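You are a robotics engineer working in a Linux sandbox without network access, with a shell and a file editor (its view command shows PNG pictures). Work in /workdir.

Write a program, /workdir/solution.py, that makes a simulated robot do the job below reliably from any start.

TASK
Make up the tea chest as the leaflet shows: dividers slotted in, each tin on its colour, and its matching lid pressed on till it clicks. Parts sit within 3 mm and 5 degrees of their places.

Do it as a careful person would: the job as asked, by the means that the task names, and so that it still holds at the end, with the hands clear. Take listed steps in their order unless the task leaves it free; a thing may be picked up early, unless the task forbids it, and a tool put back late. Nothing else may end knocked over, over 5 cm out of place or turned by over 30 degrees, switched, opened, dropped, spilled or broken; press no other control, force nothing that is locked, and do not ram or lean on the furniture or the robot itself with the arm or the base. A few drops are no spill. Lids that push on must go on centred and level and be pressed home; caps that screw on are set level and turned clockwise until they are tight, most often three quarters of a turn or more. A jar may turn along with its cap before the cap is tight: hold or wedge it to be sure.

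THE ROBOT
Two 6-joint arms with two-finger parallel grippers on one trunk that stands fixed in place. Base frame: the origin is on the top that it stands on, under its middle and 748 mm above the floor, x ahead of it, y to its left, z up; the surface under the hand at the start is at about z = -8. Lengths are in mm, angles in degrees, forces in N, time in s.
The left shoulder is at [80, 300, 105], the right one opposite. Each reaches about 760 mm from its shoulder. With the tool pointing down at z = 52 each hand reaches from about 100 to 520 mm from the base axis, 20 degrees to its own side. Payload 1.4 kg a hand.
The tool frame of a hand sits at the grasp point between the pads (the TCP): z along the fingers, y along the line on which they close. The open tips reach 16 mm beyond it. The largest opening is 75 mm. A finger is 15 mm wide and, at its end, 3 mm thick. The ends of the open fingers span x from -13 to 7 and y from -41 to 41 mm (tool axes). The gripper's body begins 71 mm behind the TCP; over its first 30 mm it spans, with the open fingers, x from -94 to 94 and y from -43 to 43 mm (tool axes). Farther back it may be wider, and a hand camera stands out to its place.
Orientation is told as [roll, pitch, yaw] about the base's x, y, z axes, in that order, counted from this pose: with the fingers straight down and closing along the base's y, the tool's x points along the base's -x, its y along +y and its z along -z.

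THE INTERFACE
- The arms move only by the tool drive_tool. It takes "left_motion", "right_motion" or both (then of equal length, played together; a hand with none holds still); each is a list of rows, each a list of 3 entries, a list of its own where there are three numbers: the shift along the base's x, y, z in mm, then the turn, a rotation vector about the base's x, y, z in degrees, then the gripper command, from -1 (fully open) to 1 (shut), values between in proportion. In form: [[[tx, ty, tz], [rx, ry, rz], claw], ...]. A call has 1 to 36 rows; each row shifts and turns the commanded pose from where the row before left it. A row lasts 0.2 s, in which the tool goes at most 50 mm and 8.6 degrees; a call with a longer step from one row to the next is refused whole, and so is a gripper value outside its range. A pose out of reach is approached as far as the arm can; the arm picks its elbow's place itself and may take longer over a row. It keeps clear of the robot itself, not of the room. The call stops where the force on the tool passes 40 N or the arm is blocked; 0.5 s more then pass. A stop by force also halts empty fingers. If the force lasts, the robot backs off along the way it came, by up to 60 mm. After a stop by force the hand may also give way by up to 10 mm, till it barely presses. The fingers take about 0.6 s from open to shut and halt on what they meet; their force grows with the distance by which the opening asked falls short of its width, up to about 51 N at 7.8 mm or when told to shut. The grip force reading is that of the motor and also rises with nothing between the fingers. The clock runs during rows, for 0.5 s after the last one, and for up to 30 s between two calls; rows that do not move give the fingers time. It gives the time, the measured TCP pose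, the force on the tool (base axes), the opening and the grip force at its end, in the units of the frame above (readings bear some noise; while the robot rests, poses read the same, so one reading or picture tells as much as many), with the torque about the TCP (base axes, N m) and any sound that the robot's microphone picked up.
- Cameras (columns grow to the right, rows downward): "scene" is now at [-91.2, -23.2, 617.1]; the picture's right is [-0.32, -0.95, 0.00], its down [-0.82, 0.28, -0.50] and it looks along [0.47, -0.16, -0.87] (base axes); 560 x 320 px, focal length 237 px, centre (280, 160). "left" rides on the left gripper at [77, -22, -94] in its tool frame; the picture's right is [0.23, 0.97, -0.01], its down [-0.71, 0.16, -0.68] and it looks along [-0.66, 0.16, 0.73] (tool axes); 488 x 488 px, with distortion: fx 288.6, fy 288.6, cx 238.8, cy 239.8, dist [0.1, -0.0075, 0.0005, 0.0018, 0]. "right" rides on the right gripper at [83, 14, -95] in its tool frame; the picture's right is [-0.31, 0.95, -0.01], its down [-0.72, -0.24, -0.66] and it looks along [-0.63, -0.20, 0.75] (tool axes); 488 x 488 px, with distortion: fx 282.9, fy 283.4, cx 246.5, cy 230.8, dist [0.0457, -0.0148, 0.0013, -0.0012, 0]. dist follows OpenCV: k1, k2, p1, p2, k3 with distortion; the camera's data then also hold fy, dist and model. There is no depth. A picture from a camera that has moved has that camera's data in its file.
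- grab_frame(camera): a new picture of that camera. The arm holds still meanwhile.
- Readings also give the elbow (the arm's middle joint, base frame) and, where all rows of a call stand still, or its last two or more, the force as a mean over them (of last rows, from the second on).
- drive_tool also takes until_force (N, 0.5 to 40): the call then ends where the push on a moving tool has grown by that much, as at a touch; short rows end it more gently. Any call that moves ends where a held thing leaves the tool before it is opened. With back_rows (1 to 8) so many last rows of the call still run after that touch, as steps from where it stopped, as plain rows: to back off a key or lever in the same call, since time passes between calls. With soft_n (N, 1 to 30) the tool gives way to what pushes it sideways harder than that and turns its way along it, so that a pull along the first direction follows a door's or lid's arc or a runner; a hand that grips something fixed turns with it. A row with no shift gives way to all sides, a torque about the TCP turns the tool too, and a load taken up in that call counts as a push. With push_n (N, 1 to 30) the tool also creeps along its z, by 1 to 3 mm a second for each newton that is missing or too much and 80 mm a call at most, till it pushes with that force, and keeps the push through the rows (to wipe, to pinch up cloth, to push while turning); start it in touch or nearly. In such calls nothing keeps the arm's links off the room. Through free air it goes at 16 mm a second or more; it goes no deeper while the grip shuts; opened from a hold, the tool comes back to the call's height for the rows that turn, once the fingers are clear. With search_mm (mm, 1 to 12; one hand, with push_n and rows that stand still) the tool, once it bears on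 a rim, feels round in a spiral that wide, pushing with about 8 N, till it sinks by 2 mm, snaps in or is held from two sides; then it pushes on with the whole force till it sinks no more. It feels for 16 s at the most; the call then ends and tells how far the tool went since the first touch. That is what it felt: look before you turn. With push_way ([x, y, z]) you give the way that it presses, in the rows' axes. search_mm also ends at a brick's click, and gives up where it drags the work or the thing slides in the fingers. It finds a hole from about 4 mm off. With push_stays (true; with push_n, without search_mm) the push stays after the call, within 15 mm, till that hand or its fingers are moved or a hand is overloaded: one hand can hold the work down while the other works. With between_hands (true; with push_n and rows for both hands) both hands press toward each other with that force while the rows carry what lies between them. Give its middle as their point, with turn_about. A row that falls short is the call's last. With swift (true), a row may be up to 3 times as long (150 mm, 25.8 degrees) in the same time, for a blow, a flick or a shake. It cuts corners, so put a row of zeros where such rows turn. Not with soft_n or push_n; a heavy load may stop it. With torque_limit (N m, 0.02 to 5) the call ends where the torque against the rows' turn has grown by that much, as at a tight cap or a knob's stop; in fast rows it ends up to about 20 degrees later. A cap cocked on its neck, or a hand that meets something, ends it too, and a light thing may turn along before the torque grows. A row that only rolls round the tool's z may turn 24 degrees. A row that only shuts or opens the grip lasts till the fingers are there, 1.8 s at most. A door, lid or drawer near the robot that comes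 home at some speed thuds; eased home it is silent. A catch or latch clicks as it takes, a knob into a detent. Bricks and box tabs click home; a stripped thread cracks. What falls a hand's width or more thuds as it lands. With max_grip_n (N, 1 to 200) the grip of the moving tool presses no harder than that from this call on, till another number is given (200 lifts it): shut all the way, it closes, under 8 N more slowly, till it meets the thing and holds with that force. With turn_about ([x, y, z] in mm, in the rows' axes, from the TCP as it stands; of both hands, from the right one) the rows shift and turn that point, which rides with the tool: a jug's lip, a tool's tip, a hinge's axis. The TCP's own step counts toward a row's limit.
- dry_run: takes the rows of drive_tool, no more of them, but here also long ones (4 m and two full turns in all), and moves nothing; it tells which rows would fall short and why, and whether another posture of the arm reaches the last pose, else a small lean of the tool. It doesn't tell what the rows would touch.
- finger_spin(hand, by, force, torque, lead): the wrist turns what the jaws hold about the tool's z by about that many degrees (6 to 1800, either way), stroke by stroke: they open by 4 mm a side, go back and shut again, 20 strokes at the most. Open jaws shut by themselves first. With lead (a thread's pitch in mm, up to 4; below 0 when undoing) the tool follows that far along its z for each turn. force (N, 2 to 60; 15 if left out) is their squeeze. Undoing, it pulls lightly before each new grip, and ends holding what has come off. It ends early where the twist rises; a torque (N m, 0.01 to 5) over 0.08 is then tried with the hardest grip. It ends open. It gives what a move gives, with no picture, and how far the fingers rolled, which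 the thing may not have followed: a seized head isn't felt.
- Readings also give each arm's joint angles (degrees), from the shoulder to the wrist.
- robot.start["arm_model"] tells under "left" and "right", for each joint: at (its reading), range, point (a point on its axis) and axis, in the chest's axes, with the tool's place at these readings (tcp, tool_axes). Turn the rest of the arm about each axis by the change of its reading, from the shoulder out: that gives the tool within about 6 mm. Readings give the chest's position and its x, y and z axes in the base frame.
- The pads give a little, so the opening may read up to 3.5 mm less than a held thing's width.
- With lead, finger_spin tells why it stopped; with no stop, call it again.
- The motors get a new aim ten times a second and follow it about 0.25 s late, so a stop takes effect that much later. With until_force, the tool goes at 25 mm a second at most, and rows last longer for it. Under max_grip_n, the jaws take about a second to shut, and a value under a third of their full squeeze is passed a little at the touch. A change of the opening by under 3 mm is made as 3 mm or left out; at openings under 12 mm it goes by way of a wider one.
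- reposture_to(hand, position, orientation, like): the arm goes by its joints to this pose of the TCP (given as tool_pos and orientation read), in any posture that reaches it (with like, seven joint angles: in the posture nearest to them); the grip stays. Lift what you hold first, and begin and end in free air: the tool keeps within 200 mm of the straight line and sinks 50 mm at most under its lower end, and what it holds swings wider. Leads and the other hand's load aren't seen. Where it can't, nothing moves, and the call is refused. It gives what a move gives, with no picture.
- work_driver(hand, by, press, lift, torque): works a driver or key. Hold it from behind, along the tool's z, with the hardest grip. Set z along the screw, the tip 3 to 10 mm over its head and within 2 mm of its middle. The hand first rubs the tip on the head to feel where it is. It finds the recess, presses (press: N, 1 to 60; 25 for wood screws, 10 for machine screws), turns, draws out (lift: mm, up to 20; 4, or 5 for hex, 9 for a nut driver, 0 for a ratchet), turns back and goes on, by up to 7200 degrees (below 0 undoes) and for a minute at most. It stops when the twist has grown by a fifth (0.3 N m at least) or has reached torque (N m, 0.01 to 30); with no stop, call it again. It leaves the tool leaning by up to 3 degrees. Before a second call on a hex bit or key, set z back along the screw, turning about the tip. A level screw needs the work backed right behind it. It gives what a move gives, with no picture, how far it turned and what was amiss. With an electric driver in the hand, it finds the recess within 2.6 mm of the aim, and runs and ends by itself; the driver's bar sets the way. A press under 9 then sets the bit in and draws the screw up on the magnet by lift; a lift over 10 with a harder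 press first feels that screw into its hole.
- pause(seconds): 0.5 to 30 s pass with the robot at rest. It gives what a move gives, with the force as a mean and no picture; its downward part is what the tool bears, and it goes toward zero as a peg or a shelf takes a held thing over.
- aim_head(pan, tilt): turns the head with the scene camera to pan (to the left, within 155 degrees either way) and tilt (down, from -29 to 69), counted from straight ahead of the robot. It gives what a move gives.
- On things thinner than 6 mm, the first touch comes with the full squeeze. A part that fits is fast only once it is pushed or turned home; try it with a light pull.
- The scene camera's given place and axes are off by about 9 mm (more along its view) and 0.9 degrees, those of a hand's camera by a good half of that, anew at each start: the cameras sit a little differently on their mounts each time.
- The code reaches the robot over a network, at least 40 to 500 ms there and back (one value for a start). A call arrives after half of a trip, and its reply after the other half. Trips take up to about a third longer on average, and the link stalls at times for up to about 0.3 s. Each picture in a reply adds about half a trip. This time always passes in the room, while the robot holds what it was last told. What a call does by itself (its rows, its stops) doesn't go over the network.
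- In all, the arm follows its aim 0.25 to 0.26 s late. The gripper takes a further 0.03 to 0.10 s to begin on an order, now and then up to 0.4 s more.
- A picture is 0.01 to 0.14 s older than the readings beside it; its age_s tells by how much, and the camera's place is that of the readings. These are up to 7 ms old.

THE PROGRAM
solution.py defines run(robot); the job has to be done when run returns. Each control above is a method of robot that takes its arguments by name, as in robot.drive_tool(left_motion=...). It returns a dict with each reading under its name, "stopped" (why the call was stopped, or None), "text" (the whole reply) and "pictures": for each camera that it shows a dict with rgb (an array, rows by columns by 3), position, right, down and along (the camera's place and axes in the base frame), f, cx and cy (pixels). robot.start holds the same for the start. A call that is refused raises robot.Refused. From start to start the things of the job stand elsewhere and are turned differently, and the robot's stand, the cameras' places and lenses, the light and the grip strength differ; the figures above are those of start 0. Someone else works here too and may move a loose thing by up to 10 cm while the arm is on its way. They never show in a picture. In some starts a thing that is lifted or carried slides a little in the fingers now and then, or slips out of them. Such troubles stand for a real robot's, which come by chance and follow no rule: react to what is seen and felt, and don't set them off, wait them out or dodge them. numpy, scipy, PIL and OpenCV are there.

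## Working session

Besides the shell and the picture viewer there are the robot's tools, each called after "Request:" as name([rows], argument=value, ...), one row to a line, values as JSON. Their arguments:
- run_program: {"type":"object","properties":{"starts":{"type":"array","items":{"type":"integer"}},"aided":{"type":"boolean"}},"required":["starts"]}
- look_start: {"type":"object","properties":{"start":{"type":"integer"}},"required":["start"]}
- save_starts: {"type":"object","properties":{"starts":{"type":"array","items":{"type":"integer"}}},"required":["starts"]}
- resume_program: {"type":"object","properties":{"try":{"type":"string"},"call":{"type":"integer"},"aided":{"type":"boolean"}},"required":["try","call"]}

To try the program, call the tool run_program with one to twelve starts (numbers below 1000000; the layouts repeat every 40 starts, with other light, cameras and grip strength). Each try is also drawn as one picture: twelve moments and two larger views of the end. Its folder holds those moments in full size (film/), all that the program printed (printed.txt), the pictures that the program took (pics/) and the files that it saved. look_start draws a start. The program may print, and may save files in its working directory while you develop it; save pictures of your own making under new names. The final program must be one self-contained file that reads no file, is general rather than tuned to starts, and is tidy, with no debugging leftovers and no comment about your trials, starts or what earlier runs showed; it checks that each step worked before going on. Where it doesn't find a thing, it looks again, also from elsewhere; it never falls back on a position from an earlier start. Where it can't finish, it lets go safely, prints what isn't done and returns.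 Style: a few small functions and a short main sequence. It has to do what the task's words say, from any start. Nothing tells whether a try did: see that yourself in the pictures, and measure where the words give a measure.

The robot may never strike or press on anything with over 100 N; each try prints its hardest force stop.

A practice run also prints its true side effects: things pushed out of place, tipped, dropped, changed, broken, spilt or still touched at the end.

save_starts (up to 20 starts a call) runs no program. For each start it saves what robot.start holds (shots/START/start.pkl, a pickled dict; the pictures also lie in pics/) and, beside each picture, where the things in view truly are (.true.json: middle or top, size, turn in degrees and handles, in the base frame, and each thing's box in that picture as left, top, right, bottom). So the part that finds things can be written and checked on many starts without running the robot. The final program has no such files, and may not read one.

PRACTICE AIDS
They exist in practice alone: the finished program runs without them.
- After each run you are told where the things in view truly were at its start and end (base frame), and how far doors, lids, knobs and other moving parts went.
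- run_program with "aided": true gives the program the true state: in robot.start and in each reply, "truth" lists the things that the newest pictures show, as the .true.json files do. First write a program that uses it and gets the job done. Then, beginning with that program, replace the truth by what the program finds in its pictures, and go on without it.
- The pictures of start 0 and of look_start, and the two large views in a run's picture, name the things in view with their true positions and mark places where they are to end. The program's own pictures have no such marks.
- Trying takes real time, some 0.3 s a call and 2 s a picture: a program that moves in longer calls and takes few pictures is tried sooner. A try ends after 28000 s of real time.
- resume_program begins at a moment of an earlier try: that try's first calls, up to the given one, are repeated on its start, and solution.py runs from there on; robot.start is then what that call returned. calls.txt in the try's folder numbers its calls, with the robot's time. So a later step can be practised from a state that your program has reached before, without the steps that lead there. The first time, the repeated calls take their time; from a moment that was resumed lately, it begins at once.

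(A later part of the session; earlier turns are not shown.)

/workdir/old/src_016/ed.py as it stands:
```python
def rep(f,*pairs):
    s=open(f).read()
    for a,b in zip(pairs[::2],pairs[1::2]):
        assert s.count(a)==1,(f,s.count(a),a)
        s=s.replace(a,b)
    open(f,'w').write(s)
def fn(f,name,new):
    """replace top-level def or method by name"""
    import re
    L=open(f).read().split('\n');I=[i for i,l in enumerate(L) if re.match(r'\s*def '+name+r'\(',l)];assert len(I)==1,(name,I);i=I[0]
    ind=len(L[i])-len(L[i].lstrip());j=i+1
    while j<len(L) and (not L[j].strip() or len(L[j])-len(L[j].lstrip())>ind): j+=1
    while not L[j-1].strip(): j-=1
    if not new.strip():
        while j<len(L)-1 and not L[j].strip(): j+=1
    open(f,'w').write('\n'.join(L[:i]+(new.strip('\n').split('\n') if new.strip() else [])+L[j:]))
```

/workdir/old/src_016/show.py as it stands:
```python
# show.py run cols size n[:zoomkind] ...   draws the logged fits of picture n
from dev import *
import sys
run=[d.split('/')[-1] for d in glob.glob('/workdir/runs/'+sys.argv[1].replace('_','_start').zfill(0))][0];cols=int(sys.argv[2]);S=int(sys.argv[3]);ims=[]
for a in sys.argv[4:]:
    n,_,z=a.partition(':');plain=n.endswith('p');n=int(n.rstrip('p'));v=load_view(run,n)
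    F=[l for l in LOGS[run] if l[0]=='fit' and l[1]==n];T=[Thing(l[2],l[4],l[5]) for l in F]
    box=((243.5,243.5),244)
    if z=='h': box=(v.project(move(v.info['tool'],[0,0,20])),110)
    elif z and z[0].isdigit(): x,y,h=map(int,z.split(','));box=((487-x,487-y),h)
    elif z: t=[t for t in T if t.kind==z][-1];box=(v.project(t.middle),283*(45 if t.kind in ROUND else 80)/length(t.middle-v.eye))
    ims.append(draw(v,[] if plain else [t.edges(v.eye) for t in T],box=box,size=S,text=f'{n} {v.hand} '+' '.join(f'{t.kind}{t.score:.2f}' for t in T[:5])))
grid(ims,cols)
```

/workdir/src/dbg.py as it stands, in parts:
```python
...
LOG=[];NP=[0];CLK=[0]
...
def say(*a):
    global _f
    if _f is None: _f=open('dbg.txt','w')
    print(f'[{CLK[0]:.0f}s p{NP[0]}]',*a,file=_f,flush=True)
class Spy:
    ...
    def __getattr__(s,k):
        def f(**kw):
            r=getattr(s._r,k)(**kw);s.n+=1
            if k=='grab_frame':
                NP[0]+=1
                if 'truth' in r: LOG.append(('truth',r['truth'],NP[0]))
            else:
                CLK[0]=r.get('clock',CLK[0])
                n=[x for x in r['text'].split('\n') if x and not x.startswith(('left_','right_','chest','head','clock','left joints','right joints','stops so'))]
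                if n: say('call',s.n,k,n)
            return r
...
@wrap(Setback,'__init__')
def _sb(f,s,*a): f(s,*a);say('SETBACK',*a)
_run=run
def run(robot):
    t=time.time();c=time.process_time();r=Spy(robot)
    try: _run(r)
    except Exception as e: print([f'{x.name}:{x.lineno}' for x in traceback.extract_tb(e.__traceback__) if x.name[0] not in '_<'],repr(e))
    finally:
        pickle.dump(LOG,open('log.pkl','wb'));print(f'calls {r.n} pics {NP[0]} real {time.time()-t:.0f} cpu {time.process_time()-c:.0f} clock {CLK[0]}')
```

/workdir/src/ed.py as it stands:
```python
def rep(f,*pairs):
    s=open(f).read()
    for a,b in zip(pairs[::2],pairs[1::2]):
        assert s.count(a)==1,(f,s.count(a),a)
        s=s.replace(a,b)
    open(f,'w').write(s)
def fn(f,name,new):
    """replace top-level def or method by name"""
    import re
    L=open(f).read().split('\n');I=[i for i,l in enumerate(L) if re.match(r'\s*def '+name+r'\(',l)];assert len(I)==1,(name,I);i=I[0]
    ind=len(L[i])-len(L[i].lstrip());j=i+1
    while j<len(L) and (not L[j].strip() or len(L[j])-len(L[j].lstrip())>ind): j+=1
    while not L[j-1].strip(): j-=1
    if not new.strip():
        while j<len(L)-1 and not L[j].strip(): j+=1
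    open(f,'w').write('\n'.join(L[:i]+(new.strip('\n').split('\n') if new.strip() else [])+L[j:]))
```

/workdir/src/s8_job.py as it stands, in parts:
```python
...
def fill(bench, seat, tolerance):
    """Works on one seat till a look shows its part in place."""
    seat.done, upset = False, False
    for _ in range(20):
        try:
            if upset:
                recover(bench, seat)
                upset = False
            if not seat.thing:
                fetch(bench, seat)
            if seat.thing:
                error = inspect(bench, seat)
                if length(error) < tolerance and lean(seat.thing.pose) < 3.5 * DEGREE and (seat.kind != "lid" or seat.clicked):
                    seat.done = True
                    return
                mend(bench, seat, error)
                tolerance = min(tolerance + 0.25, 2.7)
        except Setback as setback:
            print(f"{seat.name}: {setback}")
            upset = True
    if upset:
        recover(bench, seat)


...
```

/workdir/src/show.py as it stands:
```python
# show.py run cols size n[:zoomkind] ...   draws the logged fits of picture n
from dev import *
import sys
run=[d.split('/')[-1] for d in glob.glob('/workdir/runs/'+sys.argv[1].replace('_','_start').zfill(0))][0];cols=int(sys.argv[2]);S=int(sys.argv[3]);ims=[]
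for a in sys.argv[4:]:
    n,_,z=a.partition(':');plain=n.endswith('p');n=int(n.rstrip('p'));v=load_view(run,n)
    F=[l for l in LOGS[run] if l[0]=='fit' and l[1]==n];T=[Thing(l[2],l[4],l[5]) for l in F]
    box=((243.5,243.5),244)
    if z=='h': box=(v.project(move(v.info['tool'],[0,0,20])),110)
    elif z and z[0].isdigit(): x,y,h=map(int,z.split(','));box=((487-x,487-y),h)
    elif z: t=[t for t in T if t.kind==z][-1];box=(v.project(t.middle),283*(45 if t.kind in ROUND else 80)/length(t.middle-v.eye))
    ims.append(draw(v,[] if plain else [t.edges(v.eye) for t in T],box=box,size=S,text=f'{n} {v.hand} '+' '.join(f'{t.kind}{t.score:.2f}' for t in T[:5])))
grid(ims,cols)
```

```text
purple tin: no grip leads to the seat
purple tin: no grip leads to the seat
purple tin: no grip leads to the seat
purple tin: no grip leads to the seat
purple tin: no grip leads to the seat
purple tin: no grip leads to the seat
purple tin: no grip leads to the seat
purple tin: no grip leads to the seat
purple tin: no grip leads to the seat
purple tin: no grip leads to the seat
purple tin: no grip leads to the seat
purple tin: no grip leads to the seat
purple tin: no grip leads to the seat
yellow lid: it does not sit well in the fingers
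yellow lid: from close by, it is not the part that is wanted
yellow lid: from close by, it is not the part that is wanted
yellow lid: it does not sit well in the fingers
orange lid: from close by, it is not the part that is wanted
orange lid: from close by, it is not the part that is wanted
orange lid: from close by, it is not the part that is wanted
orange lid: from close by, it is not the part that is wanted
orange lid: from close by, it is not the part that is wanted
orange lid: no grip leads to the seat
orange lid: no grip leads to the seat
orange lid: no grip leads to the seat
orange lid: no grip leads to the seat
orange lid: no grip leads to the seat
orange lid: no grip leads to the seat
orange lid: no grip leads to the seat
orange lid: no grip leads to the seat
orange lid: no grip leads to the seat
orange lid: no grip leads to the seat
orange lid: no grip leads to the seat
Not done: ['purple tin', 'purple lid', 'orange lid']
calls 1725 pics 334 real 3310 cpu 174 clock 2836.0

start 3: the program ran to its end; ended at 2887 s after 1529 calls; force stops 0; side effects: none; picture: runs/017_start3/film.png
truly, at the start (base frame, mm): long divider middle [268.0, -74.0, 29.0], turned 92.0 degrees; short divider middle [242.0, 83.0, 29.0], turned 81.0 degrees; short divider middle [220.0, -55.0, 29.0], turned 81.0 degrees; short divider middle [199.0, -193.0, 29.0], turned 81.0 degrees; black tea tin middle [456.0, 94.0, 38.0], turned -48.0 degrees; yellow tea tin middle [291.0, 305.0, 38.0], turned -134.0 degrees; blue tea tin middle [180.0, -46.0, 38.0], turned 34.0 degrees; red tea tin middle [356.0, 233.0, 38.0], turned -162.0 degrees; orange tea tin middle [474.0, 218.0, 38.0], turned 135.0 degrees; green tea tin middle [352.0, 103.0, 38.0], turned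 -42.0 degrees; white tea tin middle [309.0, 141.0, 38.0], turned 108.0 degrees; purple tea tin middle [224.0, 194.0, 38.0], turned 57.0 degrees; black tin lid middle [169.0, -531.0, 5.0], turned -36.0 degrees; yellow tin lid middle [414.0, -354.0, 16.0], turned 152.0 degrees; red tin lid middle [408.0, -242.0, 16.0], turned -118.0 degrees; orange tin lid middle [282.0, -545.0, 5.0], turned -143.0 degrees
truly, at the end (base frame, mm): long divider middle [382.0, -80.0, 35.0], turned 81.0 degrees; short divider middle [391.0, -23.0, 35.0], turned -9.0 degrees; short divider middle [382.0, -80.0, 35.0], turned -9.0 degrees; short divider middle [373.0, -137.0, 35.0], turned -9.0 degrees; black tea tin middle [424.0, 1.0, 44.0], turned -58.0 degrees; yellow tea tin middle [417.0, -55.0, 44.0], turned -176.0 degrees; blue tea tin middle [405.0, -113.0, 44.0], turned 2.0 degrees; orange tea tin middle [366.0, 10.0, 44.0], turned 97.0 degrees; green tea tin middle [358.0, -47.0, 44.0], turned -78.0 degrees; white tea tin middle [349.0, -105.0, 44.0], turned 77.0 degrees; purple tea tin middle [340.0, -162.0, 44.0], turned 33.0 degrees; white tin lid middle [349.0, -105.0, 71.0], turned -177.0 degrees; purple tin lid middle [340.0, -162.0, 71.0], turned -14.0 degrees
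blue lid: it is no longer where it was
Not done: []
calls 1529 pics 359 real 3277 cpu 169 clock 2886.8

start 4: the program ran to its end; ended at 4425 s after 2173 calls; force stops 0; side effects: none; picture: runs/017_start4/film.png
truly, at the start (base frame, mm): long divider middle [312.0, 45.0, 26.0], turned 83.0 degrees; short divider middle [281.0, 186.0, 26.0], turned 83.0 degrees; short divider middle [265.0, 50.0, 26.0], turned 83.0 degrees; short divider middle [268.0, -70.0, 26.0], turned 88.0 degrees; black tea tin middle [298.0, 389.0, 35.0], turned 152.0 degrees; yellow tea tin middle [274.0, 297.0, 35.0], turned 97.0 degrees; blue tea tin middle [448.0, 216.0, 35.0], turned 24.0 degrees; red tea tin middle [180.0, 151.0, 17.0], turned -91.0 degrees; orange tea tin middle [366.0, 265.0, 35.0], turned 15.0 degrees; green tea tin middle [533.0, 365.0, 35.0], turned 107.0 degrees; white tea tin middle [505.0, 247.0, 35.0], turned 1.0 degrees; purple tea tin middle [460.0, 436.0, 25.0], turned -115.0 degrees; black tin lid middle [327.0, -289.0, 13.0], turned 164.0 degrees; yellow tin lid middle [245.0, -176.0, 13.0], turned 155.0 degrees; red tin lid middle [424.0, -174.0, 13.0], turned 63.0 degrees; orange tin lid middle [397.0, -302.0, 13.0], turned -19.0 degrees
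truly, at the end (base frame, mm): long divider middle [426.0, 32.0, 32.0], turned 83.0 degrees; short divider middle [432.0, 88.0, 32.0], turned 173.0 degrees; short divider middle [426.0, 32.0, 32.0], turned 174.0 degrees; black tea tin middle [462.0, 112.0, 41.0], turned 93.0 degrees; yellow tea tin middle [457.0, 56.0, 41.0], turned 36.0 degrees; blue tea tin middle [450.0, 2.0, 41.0], turned -23.0 degrees; orange tea tin middle [409.0, 118.0, 41.0], turned -34.0 degrees; green tea tin middle [401.0, 63.0, 41.0], turned 37.0 degrees; white tea tin middle [395.0, 6.0, 41.0], turned -42.0 degrees; black tin lid middle [462.0, 112.0, 67.0], turned -48.0 degrees; yellow tin lid middle [457.0, 56.0, 67.0], turned -67.0 degrees; blue tin lid middle [439.0, -10.0, 67.0], turned 112.0 degrees; orange tin lid middle [409.0, 118.0, 67.0], turned 137.0 degrees; green tin lid middle [401.0, 63.0, 67.0], turned -177.0 degrees; white tin lid middle [395.0, 6.0, 67.0], turned 123.0 degrees
truly, parts that move: iron heat dial turns from 0 (shut) to 270 (open) degrees: 0 at the start, 0 to 0 on the way, 0 at the end
blue lid: it is not in its seat
blue lid: it has not been found
blue lid: it has not been found
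blue lid: it has not been found
blue lid: it has not been found
blue lid: a pose was out of reach
blue lid: it has not been found
blue lid: it has not been found
blue lid: it has not been found
blue lid: it has not been found
blue lid: it has not been found
blue lid: it has not been found
blue lid: it has not been found
blue lid: it has not been found
blue lid: it has not been found
blue lid: it has not been found
blue lid: it has not been found
blue lid: it has not been found
blue lid: it has not been found
blue lid: it has not been found
black lid: it does not sit well in the fingers
black lid: from close by, it is not the part that is wanted
black lid: it does not sit well in the fingers
black lid: it does not sit well in the fingers
black lid: it does not sit well in the fingers
black lid: it does not sit well in the fingers
black lid: it is no longer where it was
black lid: it is no longer where it was
black lid: it is no longer where it was
green lid: it does not sit well in the fingers
green lid: it does not sit well in the fingers
green lid: it does not sit well in the fingers
green lid: it does not sit well in the fingers
green lid: it does not sit well in the fingers
green lid: it does not sit well in the fingers
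green lid: it does not sit well in the fingers
green lid: it does not sit well in the fingers
green lid: it does not sit well in the fingers
green lid: it does not sit well in the fingers
orange lid: it does not sit well in the fingers
Not done: ['blue lid']
calls 2173 pics 509 real 4540 cpu 228 clock 4424.9

start 5: the program ran to its end; ended at 2383 s after 1434 calls; force stops 0; side effects: none; picture: runs/017_start5/film.png
truly, at the start (base frame, mm): long divider middle [286.0, -52.0, 24.0], turned 86.0 degrees; short divider middle [224.0, 91.0, 24.0], turned 78.0 degrees; short divider middle [242.0, -37.0, 24.0], turned -125.0 degrees; short divider middle [201.0, -196.0, 24.0], turned -79.0 degrees; black tea tin middle [223.0, 182.0, 34.0], turned 59.0 degrees; yellow tea tin middle [323.0, 169.0, 34.0], turned 70.0 degrees; blue tea tin middle [426.0, 101.0, 34.0], turned 54.0 degrees; red tea tin middle [456.0, 238.0, 34.0], turned 176.0 degrees; orange tea tin middle [429.0, 314.0, 34.0], turned 3.0 degrees; green tea tin middle [167.0, 339.0, 14.0], turned -89.0 degrees; white tea tin middle [445.0, 169.0, 34.0], turned 98.0 degrees; purple tea tin middle [351.0, 323.0, 34.0], turned -171.0 degrees; black tin lid middle [442.0, -426.0, 10.0], turned -27.0 degrees; yellow tin lid middle [200.0, -29.0, 10.0], turned -16.0 degrees; blue tin lid middle [493.0, -342.0, 10.0], turned -136.0 degrees; red tin lid middle [352.0, -411.0, 10.0], turned 179.0 degrees
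truly, at the end (base frame, mm): long divider middle [406.0, -62.0, 30.0], turned 86.0 degrees; short divider middle [410.0, -2.0, 30.0], turned -4.0 degrees; short divider middle [406.0, -62.0, 30.0], turned 175.0 degrees; short divider middle [401.0, -121.0, 30.0], turned 175.0 degrees; black tea tin middle [441.0, 25.0, 40.0], turned 47.0 degrees; yellow tea tin middle [438.0, -34.0, 40.0], turned 53.0 degrees; blue tea tin middle [433.0, -92.0, 40.0], turned 48.0 degrees; red tea tin middle [430.0, -152.0, 40.0], turned 81.0 degrees; orange tea tin middle [385.0, 30.0, 40.0], turned -44.0 degrees; white tea tin middle [375.0, -90.0, 40.0], turned 58.0 degrees; purple tea tin middle [370.0, -150.0, 40.0], turned 90.0 degrees; black tin lid middle [441.0, 25.0, 67.0], turned 37.0 degrees; yellow tin lid middle [438.0, -34.0, 67.0], turned -39.0 degrees; blue tin lid middle [433.0, -92.0, 67.0], turned -127.0 degrees; red tin lid middle [430.0, -152.0, 67.0], turned -146.0 degrees; orange tin lid middle [385.0, 30.0, 67.0], turned -77.0 degrees
blue tin: from close by, it is not the part that is wanted
yellow tin: it is no longer where it was
purple tin: from close by, it is not the part that is wanted
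purple tin: from close by, it is not the part that is wanted
purple tin: from close by, it is not the part that is wanted
white tin: from close by, it is not the part that is wanted
green tin: no grip leads to the seat
green tin: no grip leads to the seat
green tin: no grip leads to the seat
green tin: no grip leads to the seat
green tin: no grip leads to the seat
green tin: no grip leads to the seat
green tin: no grip leads to the seat
green tin: no grip leads to the seat
green tin: no grip leads to the seat
green tin: no grip leads to the seat
green tin: no grip leads to the seat
green tin: no grip leads to the seat
green tin: no grip leads to the seat
green tin: no grip leads to the seat
green tin: no grip leads to the seat
green tin: no grip leads to the seat
green tin: no grip leads to the seat
green tin: no grip leads to the seat
green tin: no grip leads to the seat
green tin: no grip leads to the seat
orange tin: from close by, it is not the part that is wanted
orange tin: from close by, it is not the part that is wanted
purple lid: it does not sit well in the fingers
purple lid: it does not sit well in the fingers
Not done: ['green tin', 'green lid']
calls 1434 pics 291 real 2782 cpu 137 clock 2383.2

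start 6: the program ran to its end; ended at 3641 s after 1691 calls; force stops 0; side effects: none; picture: runs/017_start6/film.png
truly, at the start (base frame, mm): long divider middle [275.0, 52.0, 23.0], turned 94.0 degrees; short divider middle [216.0, 186.0, 23.0], turned 94.0 degrees; short divider middle [227.0, 48.0, 23.0], turned 94.0 degrees; short divider middle [254.0, -88.0, 23.0], turned 94.0 degrees; black tea tin middle [458.0, 386.0, 32.0], turned -83.0 degrees; yellow tea tin middle [293.0, 323.0, 32.0], turned 173.0 degrees; blue tea tin middle [285.0, 231.0, 32.0], turned 153.0 degrees; orange tea tin middle [444.0, 264.0, 32.0], turned 41.0 degrees; green tea tin middle [329.0, 452.0, 22.0], turned 15.0 degrees; white tea tin middle [354.0, 298.0, 32.0], turned -12.0 degrees; black tin lid middle [331.0, -377.0, -1.0], turned -175.0 degrees; yellow tin lid middle [466.0, -286.0, 10.0], turned 42.0 degrees; blue tin lid middle [339.0, -263.0, 10.0], turned -141.0 degrees; red tin lid middle [299.0, -178.0, 10.0], turned 158.0 degrees; orange tin lid middle [482.0, -372.0, -1.0], turned -123.0 degrees; green tin lid middle [192.0, -80.0, 10.0], turned -163.0 degrees
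truly, at the end (base frame, mm): long divider middle [389.0, 61.0, 28.0], turned 95.0 degrees; short divider middle [385.0, 118.0, 28.0], turned -175.0 degrees; short divider middle [389.0, 61.0, 28.0], turned -175.0 degrees; black tea tin middle [495.0, 196.0, 21.0], turned -176.0 degrees; yellow tea tin middle [415.0, 93.0, 38.0], turned 128.0 degrees; blue tea tin middle [421.0, 35.0, 38.0], turned 134.0 degrees; orange tea tin middle [354.0, 145.0, 38.0], turned 100.0 degrees; green tea tin middle [359.0, 86.0, 38.0], turned -60.0 degrees; white tea tin middle [365.0, 30.0, 38.0], turned -70.0 degrees; yellow tin lid middle [415.0, 93.0, 64.0], turned 78.0 degrees; blue tin lid middle [421.0, 35.0, 64.0], turned -114.0 degrees; orange tin lid middle [354.0, 145.0, 64.0], turned -66.0 degrees; green tin lid middle [359.0, 86.0, 64.0], turned -91.0 degrees; white tin lid middle [365.0, 30.0, 64.0], turned -35.0 degrees
black tin: stopped in row 15 (left hand): the held thing left the tool; the commanded pose is now the measured one
black tin: it has not been found
black tin: it has not been found
black tin: it has not been found
black tin: it has not been found
black tin: it has not been found
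black tin: it has not been found
black tin: it has not been found
black tin: it has not been found
black tin: it has not been found
black tin: it has not been found
black tin: it has not been found
black tin: it has not been found
black tin: it has not been found
black tin: it has not been found
black tin: it has not been found
black tin: it has not been found
black tin: it has not been found
black tin: it has not been found
black tin: it has not been found
purple tin: no grip leads to the seat
purple tin: no grip leads to the seat
purple tin: no grip leads to the seat
purple tin: no grip leads to the seat
purple tin: no grip leads to the seat
purple tin: no grip leads to the seat
purple tin: no grip leads to the seat
purple tin: no grip leads to the seat
purple tin: no grip leads to the seat
purple tin: no grip leads to the seat
purple tin: no grip leads to the seat
purple tin: no grip leads to the seat
purple tin: no grip leads to the seat
purple tin: no grip leads to the seat
purple tin: no grip leads to the seat
purple tin: no grip leads to the seat
purple tin: no grip leads to the seat
purple tin: no grip leads to the seat
purple tin: no grip leads to the seat
purple tin: no grip leads to the seat
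blue lid: it does not sit well in the fingers
blue lid: it does not sit well in the fingers
blue lid: it does not sit well in the fingers
blue lid: it does not sit well in the fingers
blue lid: it does not sit well in the fingers
blue lid: it does not sit well in the fingers
blue lid: it does not sit well in the fingers
blue lid: it does not sit well in the fingers
blue lid: it does not sit well in the fingers
blue lid: it does not sit well in the fingers
blue lid: it does not sit well in the fingers
blue lid: it does not sit well in the fingers
blue lid: it does not sit well in the fingers
blue lid: it does not sit well in the fingers
blue lid: it does not sit well in the fingers
blue lid: it does not sit well in the fingers
Not done: ['black tin', 'purple tin', 'black lid', 'purple lid']
calls 1691 pics 427 real 3441 cpu 327 clock 3641.1

start 7: the program ran to its end; ended at 3298 s after 1749 calls; force stops 0; side effects: none; picture: runs/017_start7/film.png
truly, at the start (base frame, mm): long divider middle [317.0, 239.0, 25.0], turned 75.0 degrees; short divider middle [307.0, 382.0, 25.0], turned 75.0 degrees; short divider middle [272.0, 251.0, 25.0], turned 75.0 degrees; short divider middle [237.0, 119.0, 25.0], turned 75.0 degrees; black tea tin middle [399.0, 457.0, 35.0], turned -5.0 degrees; yellow tea tin middle [588.0, 520.0, 35.0], turned -21.0 degrees; blue tea tin middle [283.0, 455.0, 35.0], turned -107.0 degrees; red tea tin middle [289.0, 589.0, 24.0], turned -135.0 degrees; orange tea tin middle [538.0, 365.0, 35.0], turned 52.0 degrees; green tea tin middle [453.0, 630.0, 16.0], turned -18.0 degrees; white tea tin middle [544.0, 419.0, 35.0], turned -180.0 degrees; purple tea tin middle [529.0, 556.0, 35.0], turned 156.0 degrees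; black tin lid middle [399.0, -202.0, 2.0], turned -111.0 degrees; yellow tin lid middle [351.0, -25.0, 12.0], turned -164.0 degrees; blue tin lid middle [279.0, -6.0, 12.0], turned 36.0 degrees; red tin lid middle [291.0, -115.0, 12.0], turned -162.0 degrees
truly, at the end (base frame, mm): long divider middle [427.0, 210.0, 31.0], turned -105.0 degrees; short divider middle [441.0, 265.0, 31.0], turned -15.0 degrees; short divider middle [427.0, 210.0, 31.0], turned -15.0 degrees; black tea tin middle [475.0, 286.0, 40.0], turned -3.0 degrees; yellow tea tin middle [463.0, 231.0, 40.0], turned -120.0 degrees; blue tea tin middle [446.0, 174.0, 40.0], turned 165.0 degrees; orange tea tin middle [422.0, 300.0, 40.0], turned 100.0 degrees; white tea tin middle [392.0, 188.0, 40.0], turned 101.0 degrees; black tin lid middle [475.0, 286.0, 66.0], turned -5.0 degrees; yellow tin lid middle [463.0, 231.0, 66.0], turned -133.0 degrees; blue tin lid middle [446.0, 174.0, 66.0], turned 72.0 degrees; orange tin lid middle [422.0, 300.0, 66.0], turned 11.0 degrees; white tin lid middle [392.0, 188.0, 66.0], turned -15.0 degrees; tea chest work board middle [377.0, 223.0, 7.0], turned -105.0 degrees; tea chest middle [427.0, 210.0, 25.0], turned -105.0 degrees
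n: no grip leads to the seat
green tin: no grip leads to the seat
green tin: no grip leads to the seat
green tin: no grip leads to the seat
green tin: no grip leads to the seat
green tin: no grip leads to the seat
green tin: no grip leads to the seat
green tin: no grip leads to the seat
green tin: no grip leads to the seat
red lid: it does not sit well in the fingers
red lid: it does not sit well in the fingers
red lid: it does not sit well in the fingers
red lid: it does not sit well in the fingers
red lid: it does not sit well in the fingers
red lid: it does not sit well in the fingers
red lid: it does not sit well in the fingers
red lid: it does not sit well in the fingers
red lid: it does not sit well in the fingers
red lid: it does not sit well in the fingers
red lid: it does not sit well in the fingers
red lid: it does not sit well in the fingers
red lid: it does not sit well in the fingers
red lid: it does not sit well in the fingers
red lid: it does not sit well in the fingers
red lid: it does not sit well in the fingers
red lid: it does not sit well in the fingers
red lid: it does not sit well in the fingers
red lid: it does not sit well in the fingers
red lid: it does not sit well in the fingers
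yellow lid: it does not sit well in the fingers
yellow lid: it does not sit well in the fingers
black lid: it is no longer where it was
black lid: it is no longer where it was
black lid: it is no longer where it was
white lid: from close by, it is not the part that is wanted
red lid: it does not sit well in the fingers
red lid: it does not sit well in the fingers
red lid: it does not sit well in the fingers
red lid: it does not sit well in the fingers
red lid: it does not sit well in the fingers
red lid: it does not sit well in the fingers
red lid: it does not sit well in the fingers
red lid: it does not sit well in the fingers
red lid: it does not sit well in the fingers
red lid: it does not sit well in the fingers
red lid: it does not sit well in the fingers
red lid: it does not sit well in the fingers
red lid: it does not sit well in the fingers
red lid: it does not sit well in the fingers
red lid: it does not sit well in the fingers
red lid: it does not sit well in the fingers
red lid: it does not sit well in the fingers
red lid: it does not sit well in the fingers
red lid: it does not sit well in the fingers
red lid: it does not sit well in the fingers
Not done: ['green tin', 'red lid', 'green lid']
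calls 1749 pics 424 real 3556 cpu 220 clock 3298.2

start 8: the program ran to its end; ended at 3853 s after 2078 calls; force stops 0; side effects: none; picture: runs/017_start8/film.png
truly, at the start (base frame, mm): long divider middle [263.0, 28.0, 28.0], turned 94.0 degrees; short divider middle [207.0, 161.0, 28.0], turned 94.0 degrees; short divider middle [216.0, 25.0, 28.0], turned 94.0 degrees; short divider middle [226.0, -112.0, 28.0], turned 94.0 degrees; black tea tin middle [313.0, 233.0, 37.0], turned -166.0 degrees; yellow tea tin middle [457.0, 445.0, 27.0], turned -88.0 degrees; blue tea tin middle [214.0, 276.0, 37.0], turned 106.0 degrees; red tea tin middle [403.0, 223.0, 37.0], turned 55.0 degrees; orange tea tin middle [287.0, 301.0, 37.0], turned -33.0 degrees; green tea tin middle [135.0, 216.0, 32.0], turned 104.0 degrees; white tea tin middle [409.0, 381.0, 37.0], turned -87.0 degrees; black tin lid middle [467.0, -316.0, 15.0], turned 136.0 degrees; yellow tin lid middle [350.0, -267.0, 15.0], turned -152.0 degrees; blue tin lid middle [401.0, -123.0, 15.0], turned 155.0 degrees; red tin lid middle [469.0, -160.0, 15.0], turned -107.0 degrees; orange tin lid middle [289.0, -155.0, 15.0], turned -40.0 degrees
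truly, at the end (base frame, mm): long divider middle [378.0, 36.0, 33.0], turned 94.0 degrees; short divider middle [374.0, 93.0, 33.0], turned -176.0 degrees; short divider middle [378.0, 36.0, 33.0], turned -176.0 degrees; short divider middle [382.0, -20.0, 33.0], turned 4.0 degrees; black tea tin middle [401.0, 124.0, 43.0], turned 170.0 degrees; yellow tea tin middle [405.0, 67.0, 43.0], turned -136.0 degrees; blue tea tin middle [410.0, 12.0, 43.0], turned 36.0 degrees; red tea tin middle [413.0, -45.0, 43.0], turned 17.0 degrees; orange tea tin middle [345.0, 119.0, 43.0], turned -69.0 degrees; green tea tin middle [350.0, 62.0, 43.0], turned 65.0 degrees; white tea tin middle [353.0, 6.0, 43.0], turned -143.0 degrees; purple tea tin middle [357.0, -50.0, 43.0], turned -47.0 degrees; black tin lid middle [401.0, 124.0, 69.0], turned -170.0 degrees; yellow tin lid middle [405.0, 67.0, 69.0], turned -49.0 degrees; blue tin lid middle [410.0, 12.0, 69.0], turned -88.0 degrees; red tin lid middle [413.0, -45.0, 69.0], turned -73.0 degrees
white tin: from close by, it is not the part that is wanted
white tin: from close by, it is not the part that is wanted
green tin: it has not been found
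green tin: it has not been found
green tin: it has not been found
green tin: it has not been found
green tin: it does not sit well in the fingers
green tin: from close by, it is not the part that is wanted
red lid: it does not sit well in the fingers
red lid: it does not sit well in the fingers
red lid: it does not sit well in the fingers
blue lid: it does not sit well in the fingers
yellow lid: it does not sit well in the fingers
yellow lid: it is no longer where it was
purple lid: it does not sit well in the fingers
green lid: it does not sit well in the fingers
green lid: it does not sit well in the fingers
red lid: it does not sit well in the fingers
red lid: it does not sit well in the fingers
red lid: it does not sit well in the fingers
red lid: it does not sit well in the fingers
Not done: []
calls 2078 pics 454 real 4486 cpu 213 clock 3853.4

start 9: the program ran to its end; ended at 10122 s after 4199 calls; force stops 2, the hardest at 45 N; side effects: none; picture: runs/017_start9/film.png
truly, at the start (base frame, mm): long divider middle [331.0, -161.0, 29.0], turned 104.0 degrees; short divider middle [248.0, -32.0, 29.0], turned 75.0 degrees; short divider middle [282.0, -173.0, 29.0], turned 104.0 degrees; short divider middle [316.0, -313.0, 29.0], turned -46.0 degrees; black tea tin middle [277.0, 194.0, 39.0], turned 95.0 degrees; yellow tea tin middle [335.0, 291.0, 19.0], turned 6.0 degrees; blue tea tin middle [303.0, 17.0, 39.0], turned 110.0 degrees; red tea tin middle [127.0, 119.0, 19.0], turned 106.0 degrees; orange tea tin middle [440.0, 33.0, 39.0], turned 107.0 degrees; green tea tin middle [235.0, 250.0, 19.0], turned 14.0 degrees; white tea tin middle [472.0, 137.0, 39.0], turned 113.0 degrees; purple tea tin middle [313.0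, 91.0, 39.0], turned 71.0 degrees; black tin lid middle [394.0, -357.0, 15.0], turned -89.0 degrees; yellow tin lid middle [564.0, -337.0, 15.0], turned -135.0 degrees; blue tin lid middle [372.0, -635.0, 4.0], turned 163.0 degrees; red tin lid middle [488.0, -397.0, 15.0], turned -65.0 degrees
truly, at the end (base frame, mm): long divider middle [407.0, -426.0, 34.0], turned -106.0 degrees; short divider middle [390.0, -483.0, 35.0], turned -16.0 degrees; white tea tin middle [372.0, -447.0, 44.0], turned 10.0 degrees; purple tea tin middle [349.0, -506.0, 51.0], turned 62.0 degrees; black tin lid middle [220.0, -549.0, 4.0], turned -28.0 degrees; orange tin lid middle [215.0, -643.0, 4.0], turned -54.0 degrees; green tin lid middle [320.0, -394.0, 15.0], turned 167.0 degrees; purple tin lid middle [422.0, -584.0, 4.0], turned 108.0 degrees; tea chest middle [407.0, -426.0, 29.0], turned -106.0 degrees; tea chest work board middle [395.0, -145.0, 10.0], turned -76.0 degrees
he chest does not show
white lid: the chest does not show
white lid: the chest does not show
white lid: the chest does not show
white lid: the chest does not show
green lid: no grip leads to the seat
green lid: no grip leads to the seat
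green lid: no grip leads to the seat
green lid: no grip leads to the seat
green lid: no grip leads to the seat
green lid: no grip leads to the seat
green lid: no grip leads to the seat
green lid: no grip leads to the seat
green lid: no grip leads to the seat
green lid: no grip leads to the seat
green lid: no grip leads to the seat
green lid: no grip leads to the seat
green lid: no grip leads to the seat
green lid: no grip leads to the seat
green lid: no grip leads to the seat
green lid: no grip leads to the seat
green lid: no grip leads to the seat
green lid: no grip leads to the seat
green lid: no grip leads to the seat
green lid: no grip leads to the seat
orange lid: the chest does not show
orange lid: the chest does not show
orange lid: the chest does not show
orange lid: the chest does not show
orange lid: the chest does not show
orange lid: the chest does not show
orange lid: the chest does not show
orange lid: the chest does not show
orange lid: the chest does not show
orange lid: the chest does not show
orange lid: the chest does not show
orange lid: the chest does not show
orange lid: the chest does not show
orange lid: the chest does not show
orange lid: the chest does not show
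orange lid: the chest does not show
orange lid: the chest does not show
orange lid: the chest does not show
orange lid: the chest does not show
orange lid: the chest does not show
blue lid: the chest does not show
blue lid: the chest does not show
blue lid: the chest does not show
blue lid: the chest does not show
blue lid: the chest does not show
blue lid: the chest does not show
blue lid: the chest does not show
blue lid: the chest does not show
blue lid: the chest does not show
blue lid: the chest does not show
blue lid: the chest does not show
blue lid: the chest does not show
blue lid: the chest does not show
blue lid: the chest does not show
blue lid: the chest does not show
blue lid: the chest does not show
blue lid: the chest does not show
blue lid: the chest does not show
blue lid: the chest does not show
blue lid: the chest does not show
Not done: ['short divider', 'red tin', 'red lid', 'blue lid', 'yellow lid', 'black lid', 'purple lid', 'white lid', 'green lid', 'orange lid']
calls 4199 pics 932 real 10150 cpu 1458 clock 10122.0
```

```bash
cd /workdir/src; cat > /tmp/e.py <<'EOF'
from ed import *
rep('s8_job.py','''        except Setback as setback:
            print(f"{seat.name}: {setback}")
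            upset = True''','''        except Setback:
            upset = True''')
rep('dbg.py',"            r=getattr(s._r,k)(**kw);s.n+=1\n","            r=getattr(s._r,k)(**kw);s.n+=1\n            if CLK[0]-s.start.get('clock',0)>LIMIT[0] or len(SB)>LIMIT[1]: raise TimeoutError\n",
"def _sb(f,s,*a): f(s,*a);say('SETBACK',*a)","def _sb(f,s,*a): f(s,*a);say('SETBACK',*a);SB.append(a[0])",
"LOG=[];","LIMIT=[3300,30];SB=[];LOG=[];","clock {CLK[0]}')","clock {CLK[0]} setbacks {len(SB)}')")
EOF
PYTHONPATH=. python /tmp/e.py
cd ../runs; grep -E "PLAN|INSPECT|SETBACK|heard" 017_start3/dbg.txt | cut -c1-150 | sed 's/ calls.*//' | head -90
```

```text
[429s p51] PLAN long divider long [263. -72.  32.] ln0 s0.79 right tilt 6 x -29 via None 0.0s
[504s p57] INSPECT long divider [-0.1   0.15  0.  ] ln0.0 s0.77 
[504s p57] PLAN short divider short [ 195. -191.   33.] ln0 s0.80 right tilt 6 x 32 via None 0.0s
[562s p63] INSPECT short divider [ 0.3  -0.05  0.  ] ln0.0 s0.81 
[562s p63] PLAN short divider short [216. -53.  32.] ln0 s0.78 right tilt 12 x 32 via None 0.0s
[621s p69] INSPECT short divider [ 2.25 -0.45 10.29] ln7.1 s0.68 
[621s p69] PLAN short divider short [382. -78.  49.] ln7 s0.68 right tilt 12 x -22 via None 0.0s
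[689s p77] INSPECT short divider [-0.66 -0.43 -0.  ] ln0.0 s0.86 
[689s p77] PLAN short divider short [236.  87.  31.] ln0 s0.72 right tilt 12 x -22 via None 0.0s
[742s p83] INSPECT short divider [-0.86 -0.37 -0.  ] ln0.0 s0.89 
[742s p83] PLAN red tin red tin [351. 238.  42.] ln0 s0.82 left tilt 6 x 0 via red tin [114.  81.  31.] ln0 s0.82 0.6s
[795s p86] PLAN red tin red tin [113.  81.  31.] ln0 s0.77 right tilt 6 x 0 via None 0.1s
[870s p94] INSPECT red tin [-0.52 -0.3   1.83] ln0.6 s0.86 
[870s p94] PLAN red tin red tin [ 395. -168.   50.] ln1 s0.86 m1.3 right tilt 6 x 0 via None 0.1s
[922s p103] INSPECT red tin [-0.79 -0.31  1.77] ln0.5 s0.88 
[922s p103] PLAN red tin red tin [ 394. -168.   50.] ln1 s0.88 m1.3 right tilt 6 x 0 via None 0.1s
[962s p110] INSPECT red tin [0.39 0.01 1.75] ln0.5 s0.87 
[962s p110] PLAN blue tin blue tin [176. -44.  40.] ln0 s0.82 right tilt 12 x 0 via None 0.1s
[1019s p118] INSPECT blue tin [-2.47 -2.22  1.84] ln0.3 s0.89 
[1019s p118] PLAN blue tin blue tin [ 401. -112.   50.] ln0 s0.89 right tilt 12 x 0 via None 0.1s
[1061s p125] INSPECT blue tin [0.55 0.23 1.9 ] ln0.4 s0.88 
[1061s p125] PLAN blue tin blue tin [ 404. -110.   50.] ln0 s0.88 right tilt 12 x 0 via None 0.1s
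[1102s p132] INSPECT blue tin [-0.89 -0.46  1.76] ln0.3 s0.89 
[1102s p132] PLAN yellow tin yellow tin [285. 310.  44.] ln1 s0.85 m1.1 left tilt 22 x 0 via None 0.1s
[1186s p140] INSPECT yellow tin [-4.11  1.15  1.2 ] ln0.8 s0.87 
[1186s p140] PLAN yellow tin yellow tin [408. -51.  49.] ln1 s0.87 right tilt 12 x 0 via None 0.1s
[1258s p150] INSPECT yellow tin [ 0.69 -1.99  2.07] ln0.7 s0.89 
[1258s p150] PLAN yellow tin yellow tin [413. -55.  50.] ln1 s0.89 right tilt 17 x 0 via None 0.1s
[1308s p158] INSPECT yellow tin [1.   0.24 1.69] ln0.5 s0.91 
[1308s p158] PLAN black tin black tin [452. 100.  41.] ln0 s0.84 left tilt 17 x 0 via None 0.1s
[1371s p165] INSPECT black tin [-2.82  0.96  2.08] ln1.2 s0.78 
[1371s p165] PLAN black tin black tin [418.   6.  50.] ln1 s0.78 right tilt 17 x 0 via None 0.1s
[1433s p173] INSPECT black tin [ 1.41 -2.14  1.62] ln0.1 s0.85 
[1433s p173] PLAN black tin black tin [422.   2.  49.] ln0 s0.85 right tilt 17 x 0 via None 0.1s
[1484s p180] INSPECT black tin [0.14 0.37 1.78] ln0.1 s0.85 
[1484s p180] PLAN purple tin purple tin [218. 199.  43.] ln1 s0.81 m2.0 right tilt 27 x 0 via None 0.6s
[1546s p188] INSPECT purple tin [-3.25 -4.3   1.68] ln0.2 s0.78 
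[1546s p188] PLAN purple tin purple tin [ 334. -163.   50.] ln0 s0.78 m3.1 right tilt 6 x 0 via None 0.1s
[1597s p195] INSPECT purple tin [0.78 2.6  2.02] ln0.6 s0.84 
[1597s p195] PLAN purple tin purple tin [ 339. -156.   50.] ln1 s0.84 m3.1 right tilt 6 x 0 via None 0.1s
[1651s p204] INSPECT purple tin [1.06 0.77 1.85] ln0.7 s0.82 
[1651s p204] PLAN purple tin purple tin [ 339. -158.   50.] ln1 s0.82 m3.0 right tilt 6 x 0 via None 0.1s
[1698s p213] INSPECT purple tin [-0.15 -0.63  1.89] ln0.8 s0.82 
[1698s p213] PLAN white tin white tin [304. 145.  42.] ln1 s0.80 right tilt 22 x 0 via None 0.1s
[1772s p223] INSPECT white tin [-1.11 -0.36  1.31] ln0.3 s0.89 
[1772s p223] PLAN white tin white tin [ 345. -102.   49.] ln0 s0.89 m1.8 right tilt 6 x 0 via None 0.1s
[1814s p231] INSPECT white tin [-0.25 -0.2   1.82] ln0.7 s0.91 
[1814s p231] PLAN green tin green tin [347. 106.  40.] ln0 s0.76 left tilt 17 x 0 via None 0.1s
[1887s p241] INSPECT green tin [-0.24  0.05  2.02] ln0.9 s0.79 
[1887s p241] PLAN green tin green tin [355. -44.  50.] ln1 s0.79 right tilt 12 x 0 via None 0.2s
[1956s p250] INSPECT green tin [-0.5  -1.3   2.02] ln0.3 s0.88 
[1956s p250] PLAN green tin green tin [354. -46.  50.] ln0 s0.88 right tilt 12 x 0 via None 0.2s
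[1994s p257] INSPECT green tin [ 0.43 -0.23  2.19] ln0.2 s0.91 
[1994s p257] PLAN green tin green tin [356. -45.  50.] ln0 s0.91 right tilt 12 x 0 via None 0.2s
[2038s p265] INSPECT green tin [-0.43  0.09  2.25] ln0.3 s0.89 
[2038s p265] PLAN orange tin orange tin [472. 222.  41.] ln1 s0.87 left tilt 12 x 0 via None 0.1s
[2099s p273] INSPECT orange tin [-1.08  1.16  0.01] ln0.0 s0.71 
[2099s p273] PLAN red lid red lid [ 407. -240.   18.] ln1 s0.92 m2.1 right tilt 6 x 0 via None 0.1s
[2166s p279] call 1119 drive_tool ['heard: snap']
[2173s p280] INSPECT red lid [ 0.36  0.59 -0.56] ln1.2 s0.75 clicked
[2173s p280] PLAN blue lid blue lid [ 199. -382.   19.] ln0 s0.91 m1.2 right tilt 12 x 0 via None 0.1s
[2185s p282] SETBACK it is no longer where it was
[2223s p285] PLAN blue lid blue lid [ 262. -344.   18.] ln0 s0.83 right tilt 12 x 0 via None 0.1s
[2298s p291] call 1186 drive_tool ['heard: snap']
[2305s p292] INSPECT blue lid [-1.12  0.22 -0.48] ln0.8 s0.76 clicked
[2305s p292] PLAN yellow lid yellow lid [ 414. -351.   18.] ln0 s0.94 m1.7 right tilt 12 x 0 via None 0.1s
[2386s p300] INSPECT yellow lid [2.3  1.76 0.01] ln0.0 s0.83 
[2395s p300] call 1246 drive_tool ['heard: snap']
[2401s p301] INSPECT yellow lid [ 1.51  1.11 -0.01] ln0.0 s0.79 clicked
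[2401s p301] PLAN black lid blue lid [ 167. -532.    9.] ln0 s0.92 m2.5 right tilt 17 x 0 via None 0.1s
[2473s p308] call 1288 drive_tool ['heard: snap']
[2480s p309] INSPECT black lid [ 2.66  2.19 -1.62] ln2.3 s0.81 clicked
[2480s p309] PLAN black lid blue lid [424.   6.  72.] ln2 s0.81 m2.0 right tilt 22 x 0 via None 0.1s
[2523s p316] INSPECT black lid [ 0.05 -0.19  0.06] ln2.2 s0.66 clicked
[2523s p316] PLAN purple lid purple lid [ 387. -458.   21.] ln2 s0.87 m2.7 right tilt 6 x 0 via None 0.1s
[2583s p323] call 1358 drive_tool ['heard: snap']
[2590s p324] INSPECT purple lid [-0.24 -1.17 -0.  ] ln0.0 s0.68 clicked
[2590s p324] PLAN white lid white lid [ 286. -270.   19.] ln0 s0.83 m2.1 right tilt 6 x 0 via None 0.1s
[2635s p329] call 1388 drive_tool ['heard: snap']
[2642s p330] INSPECT white lid [ 0.06 -1.2  -0.01] ln0.0 s0.74 clicked
[2642s p330] PLAN green lid green lid [ 158. -315.   18.] ln0 s0.90 m2.2 right tilt -25 x 0 via None 0.1s
[2717s p337] call 1434 drive_tool ['heard: snap']
[2724s p338] INSPECT green lid [ 1.93  0.38 -0.01] ln0.0 s0.92 clicked
[2724s p338] PLAN green lid green lid [357. -44.  74.] ln0 s0.92 m2.7 right tilt 12 x 0 via None 0.2s
[2762s p343] INSPECT green lid [-0.03 -0.08 -0.  ] ln0.0 s0.69 clicked
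[2762s p343] PLAN orange lid orange lid [ 283. -546.    9.] ln0 s0.93 m1.1 right tilt 17 x 0 via None 0.1s
[2828s p350] INSPECT orange lid [-0.23  0.98  0.01] ln0.0 s0.67 
[2838s p350] call 1500 drive_tool ['heard: snap']
[2843s p351] INSPECT orange lid [-1.13  0.2  -0.  ] ln0.0 s0.74 clicked
[2848s p352] INSPECT red lid [ 0.37  0.61 -0.51] ln1.2 s0.75 clicked
```

```bash
cd /workdir/runs; awk '/ p13[6-9]\]| p140\]| p18[5-8]\]/' 017_start3/dbg.txt | cut -c1-130
```

```text
[1149s p136]    fit tin 0.57 [ 0.2  0.1 -0.2  0.   0.  -0. ]
[1149s p136]    fit tin 0.62 [ 0.1  0.3 -0.4  1.   0.7 -0. ]
[1163s p136]   settle 10 [-0.  -0.7  1.4 -0.3 -0.3 -0. ]
[1163s p137]    fit tin 0.59 [-0.1  0.1  0.1  0.1  0.   0. ]
[1163s p137]    fit tin 0.62 [-0.2  0.2 -0.1  0.8  0.6  0. ]
[1165s p137]   settle 1 [ 0.5  0.2  0.2  0.  -0.4 -0. ]
[1169s p138]    fit tin 0.71 [ 1.   0.2 -0.2  0.   0.   0. ]
[1169s p138]    fit tin 0.73 [0.4 0.8 0.  0.4 0.3 0. ]
[1178s p138]   settle 7 [ 0.3  0.  -1.5  0.4 -0.4  0.1]
[1178s p139]    fit tin 0.75 [ 0.1 -0.1 -0.1  0.   0.  -0. ]
[1178s p139]    fit tin 0.77 [-0.4  0.5  0.1  0.3  0.2 -0. ]
[1178s p139]   settle 0 [ 0.3  0.2 -1.4  0.3 -0.4  0.1]
[1178s p139]   over [-0.3 -0.2  4.4 -0.3  0.4 -0.1]
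[1180s p139]   sink 8.4 [-0.5 -0.2 -4.6  0.4  0.4 -0.1] open 40.5
[1182s p139]   set_jaws 50.5 [ 0.1  0.2  0.1 -0.  -0.   0. ] open 50.3
[1186s p139]   set_jaws 75.0 [-0.  -0.1  0.2 -0.1  0.  -0. ] open 74.5
[1186s p140]    fit tin 0.79 [-2.7  0.5  0.   0.  -0.   0. ]
[1186s p140]    fit tin 0.87 [-4.2  2.   1.2  0.5  0.5  0. ]
[1186s p140] INSPECT yellow tin [-4.11  1.15  1.2 ] ln0.8 s0.87  calls 542
[1186s p140] PLAN yellow tin yellow tin [408. -51.  49.] ln1 s0.87 right tilt 12 x 0 via None 0.1s
[1198s p140]   set_jaws 75.0 [0. 0. 0. 0. 0. 0.] open 74.3
[1529s p185]    fit tin 0.55 [ 0.   0.3 -0.1 -0.   0.1  0. ]
[1529s p185]    fit tin 0.60 [-0.2  0.  -0.1 -0.4  0.6  0. ]
[1529s p185]   settle 0 [-0.  -0.2  0.4  0.1 -0.4  0.2]
[1532s p186]    fit tin 0.64 [ 0.6  1.1 -0.5 -0.   0.   0. ]
[1532s p186]    fit tin 0.64 [ 0.4  1.  -0.5 -0.2  0.2  0. ]
[1535s p186]   settle 2 [-0.2 -0.8 -1.3  0.3 -0.2  0.2]
[1535s p187]    fit tin 0.66 [-0.1 -0.2  0.1 -0.   0.  -0. ]
[1535s p187]    fit tin 0.66 [-0.3 -0.4  0.1 -0.1  0.2 -0. ]
[1538s p187]   settle 2 [-0.   0.1 -0.6  0.3 -0.4  0.3]
[1538s p187]   over [ 0.  -0.1  3.6 -0.3  0.4 -0.3]
[1540s p187]   sink 7.6 [ 0.2 -0.3 -3.6 -0.3  0.7 -0.1] open 40.6
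[1542s p187]   set_jaws 50.6 [-0.1  0.1  0.1  0.  -0.   0. ] open 50.7
[1546s p187]   set_jaws 75.0 [-0.1  0.3  0.   0.   0.  -0. ] open 73.6
[1546s p188]    fit tin 0.61 [-2.2 -2.3  0.   0.  -0.  -0. ]
[1546s p188]    fit tin 0.78 [-3.9 -3.9  1.7 -0.2  0.1 -0. ]
[1546s p188] INSPECT purple tin [-3.25 -4.3   1.68] ln0.2 s0.78  calls 746
[1546s p188] PLAN purple tin purple tin [ 334. -163.   50.] ln0 s0.78 m3.1 right tilt 6 x 0 via None 0.1s
[1548s p188]   set_jaws 75.0 [0. 0. 0. 0. 0. 0.] open 73.6
```

```bash
cd /workdir/src; python show.py 017_3 4 400 139:h 140:h 187:h 188:h
```

```text
(no output)
```

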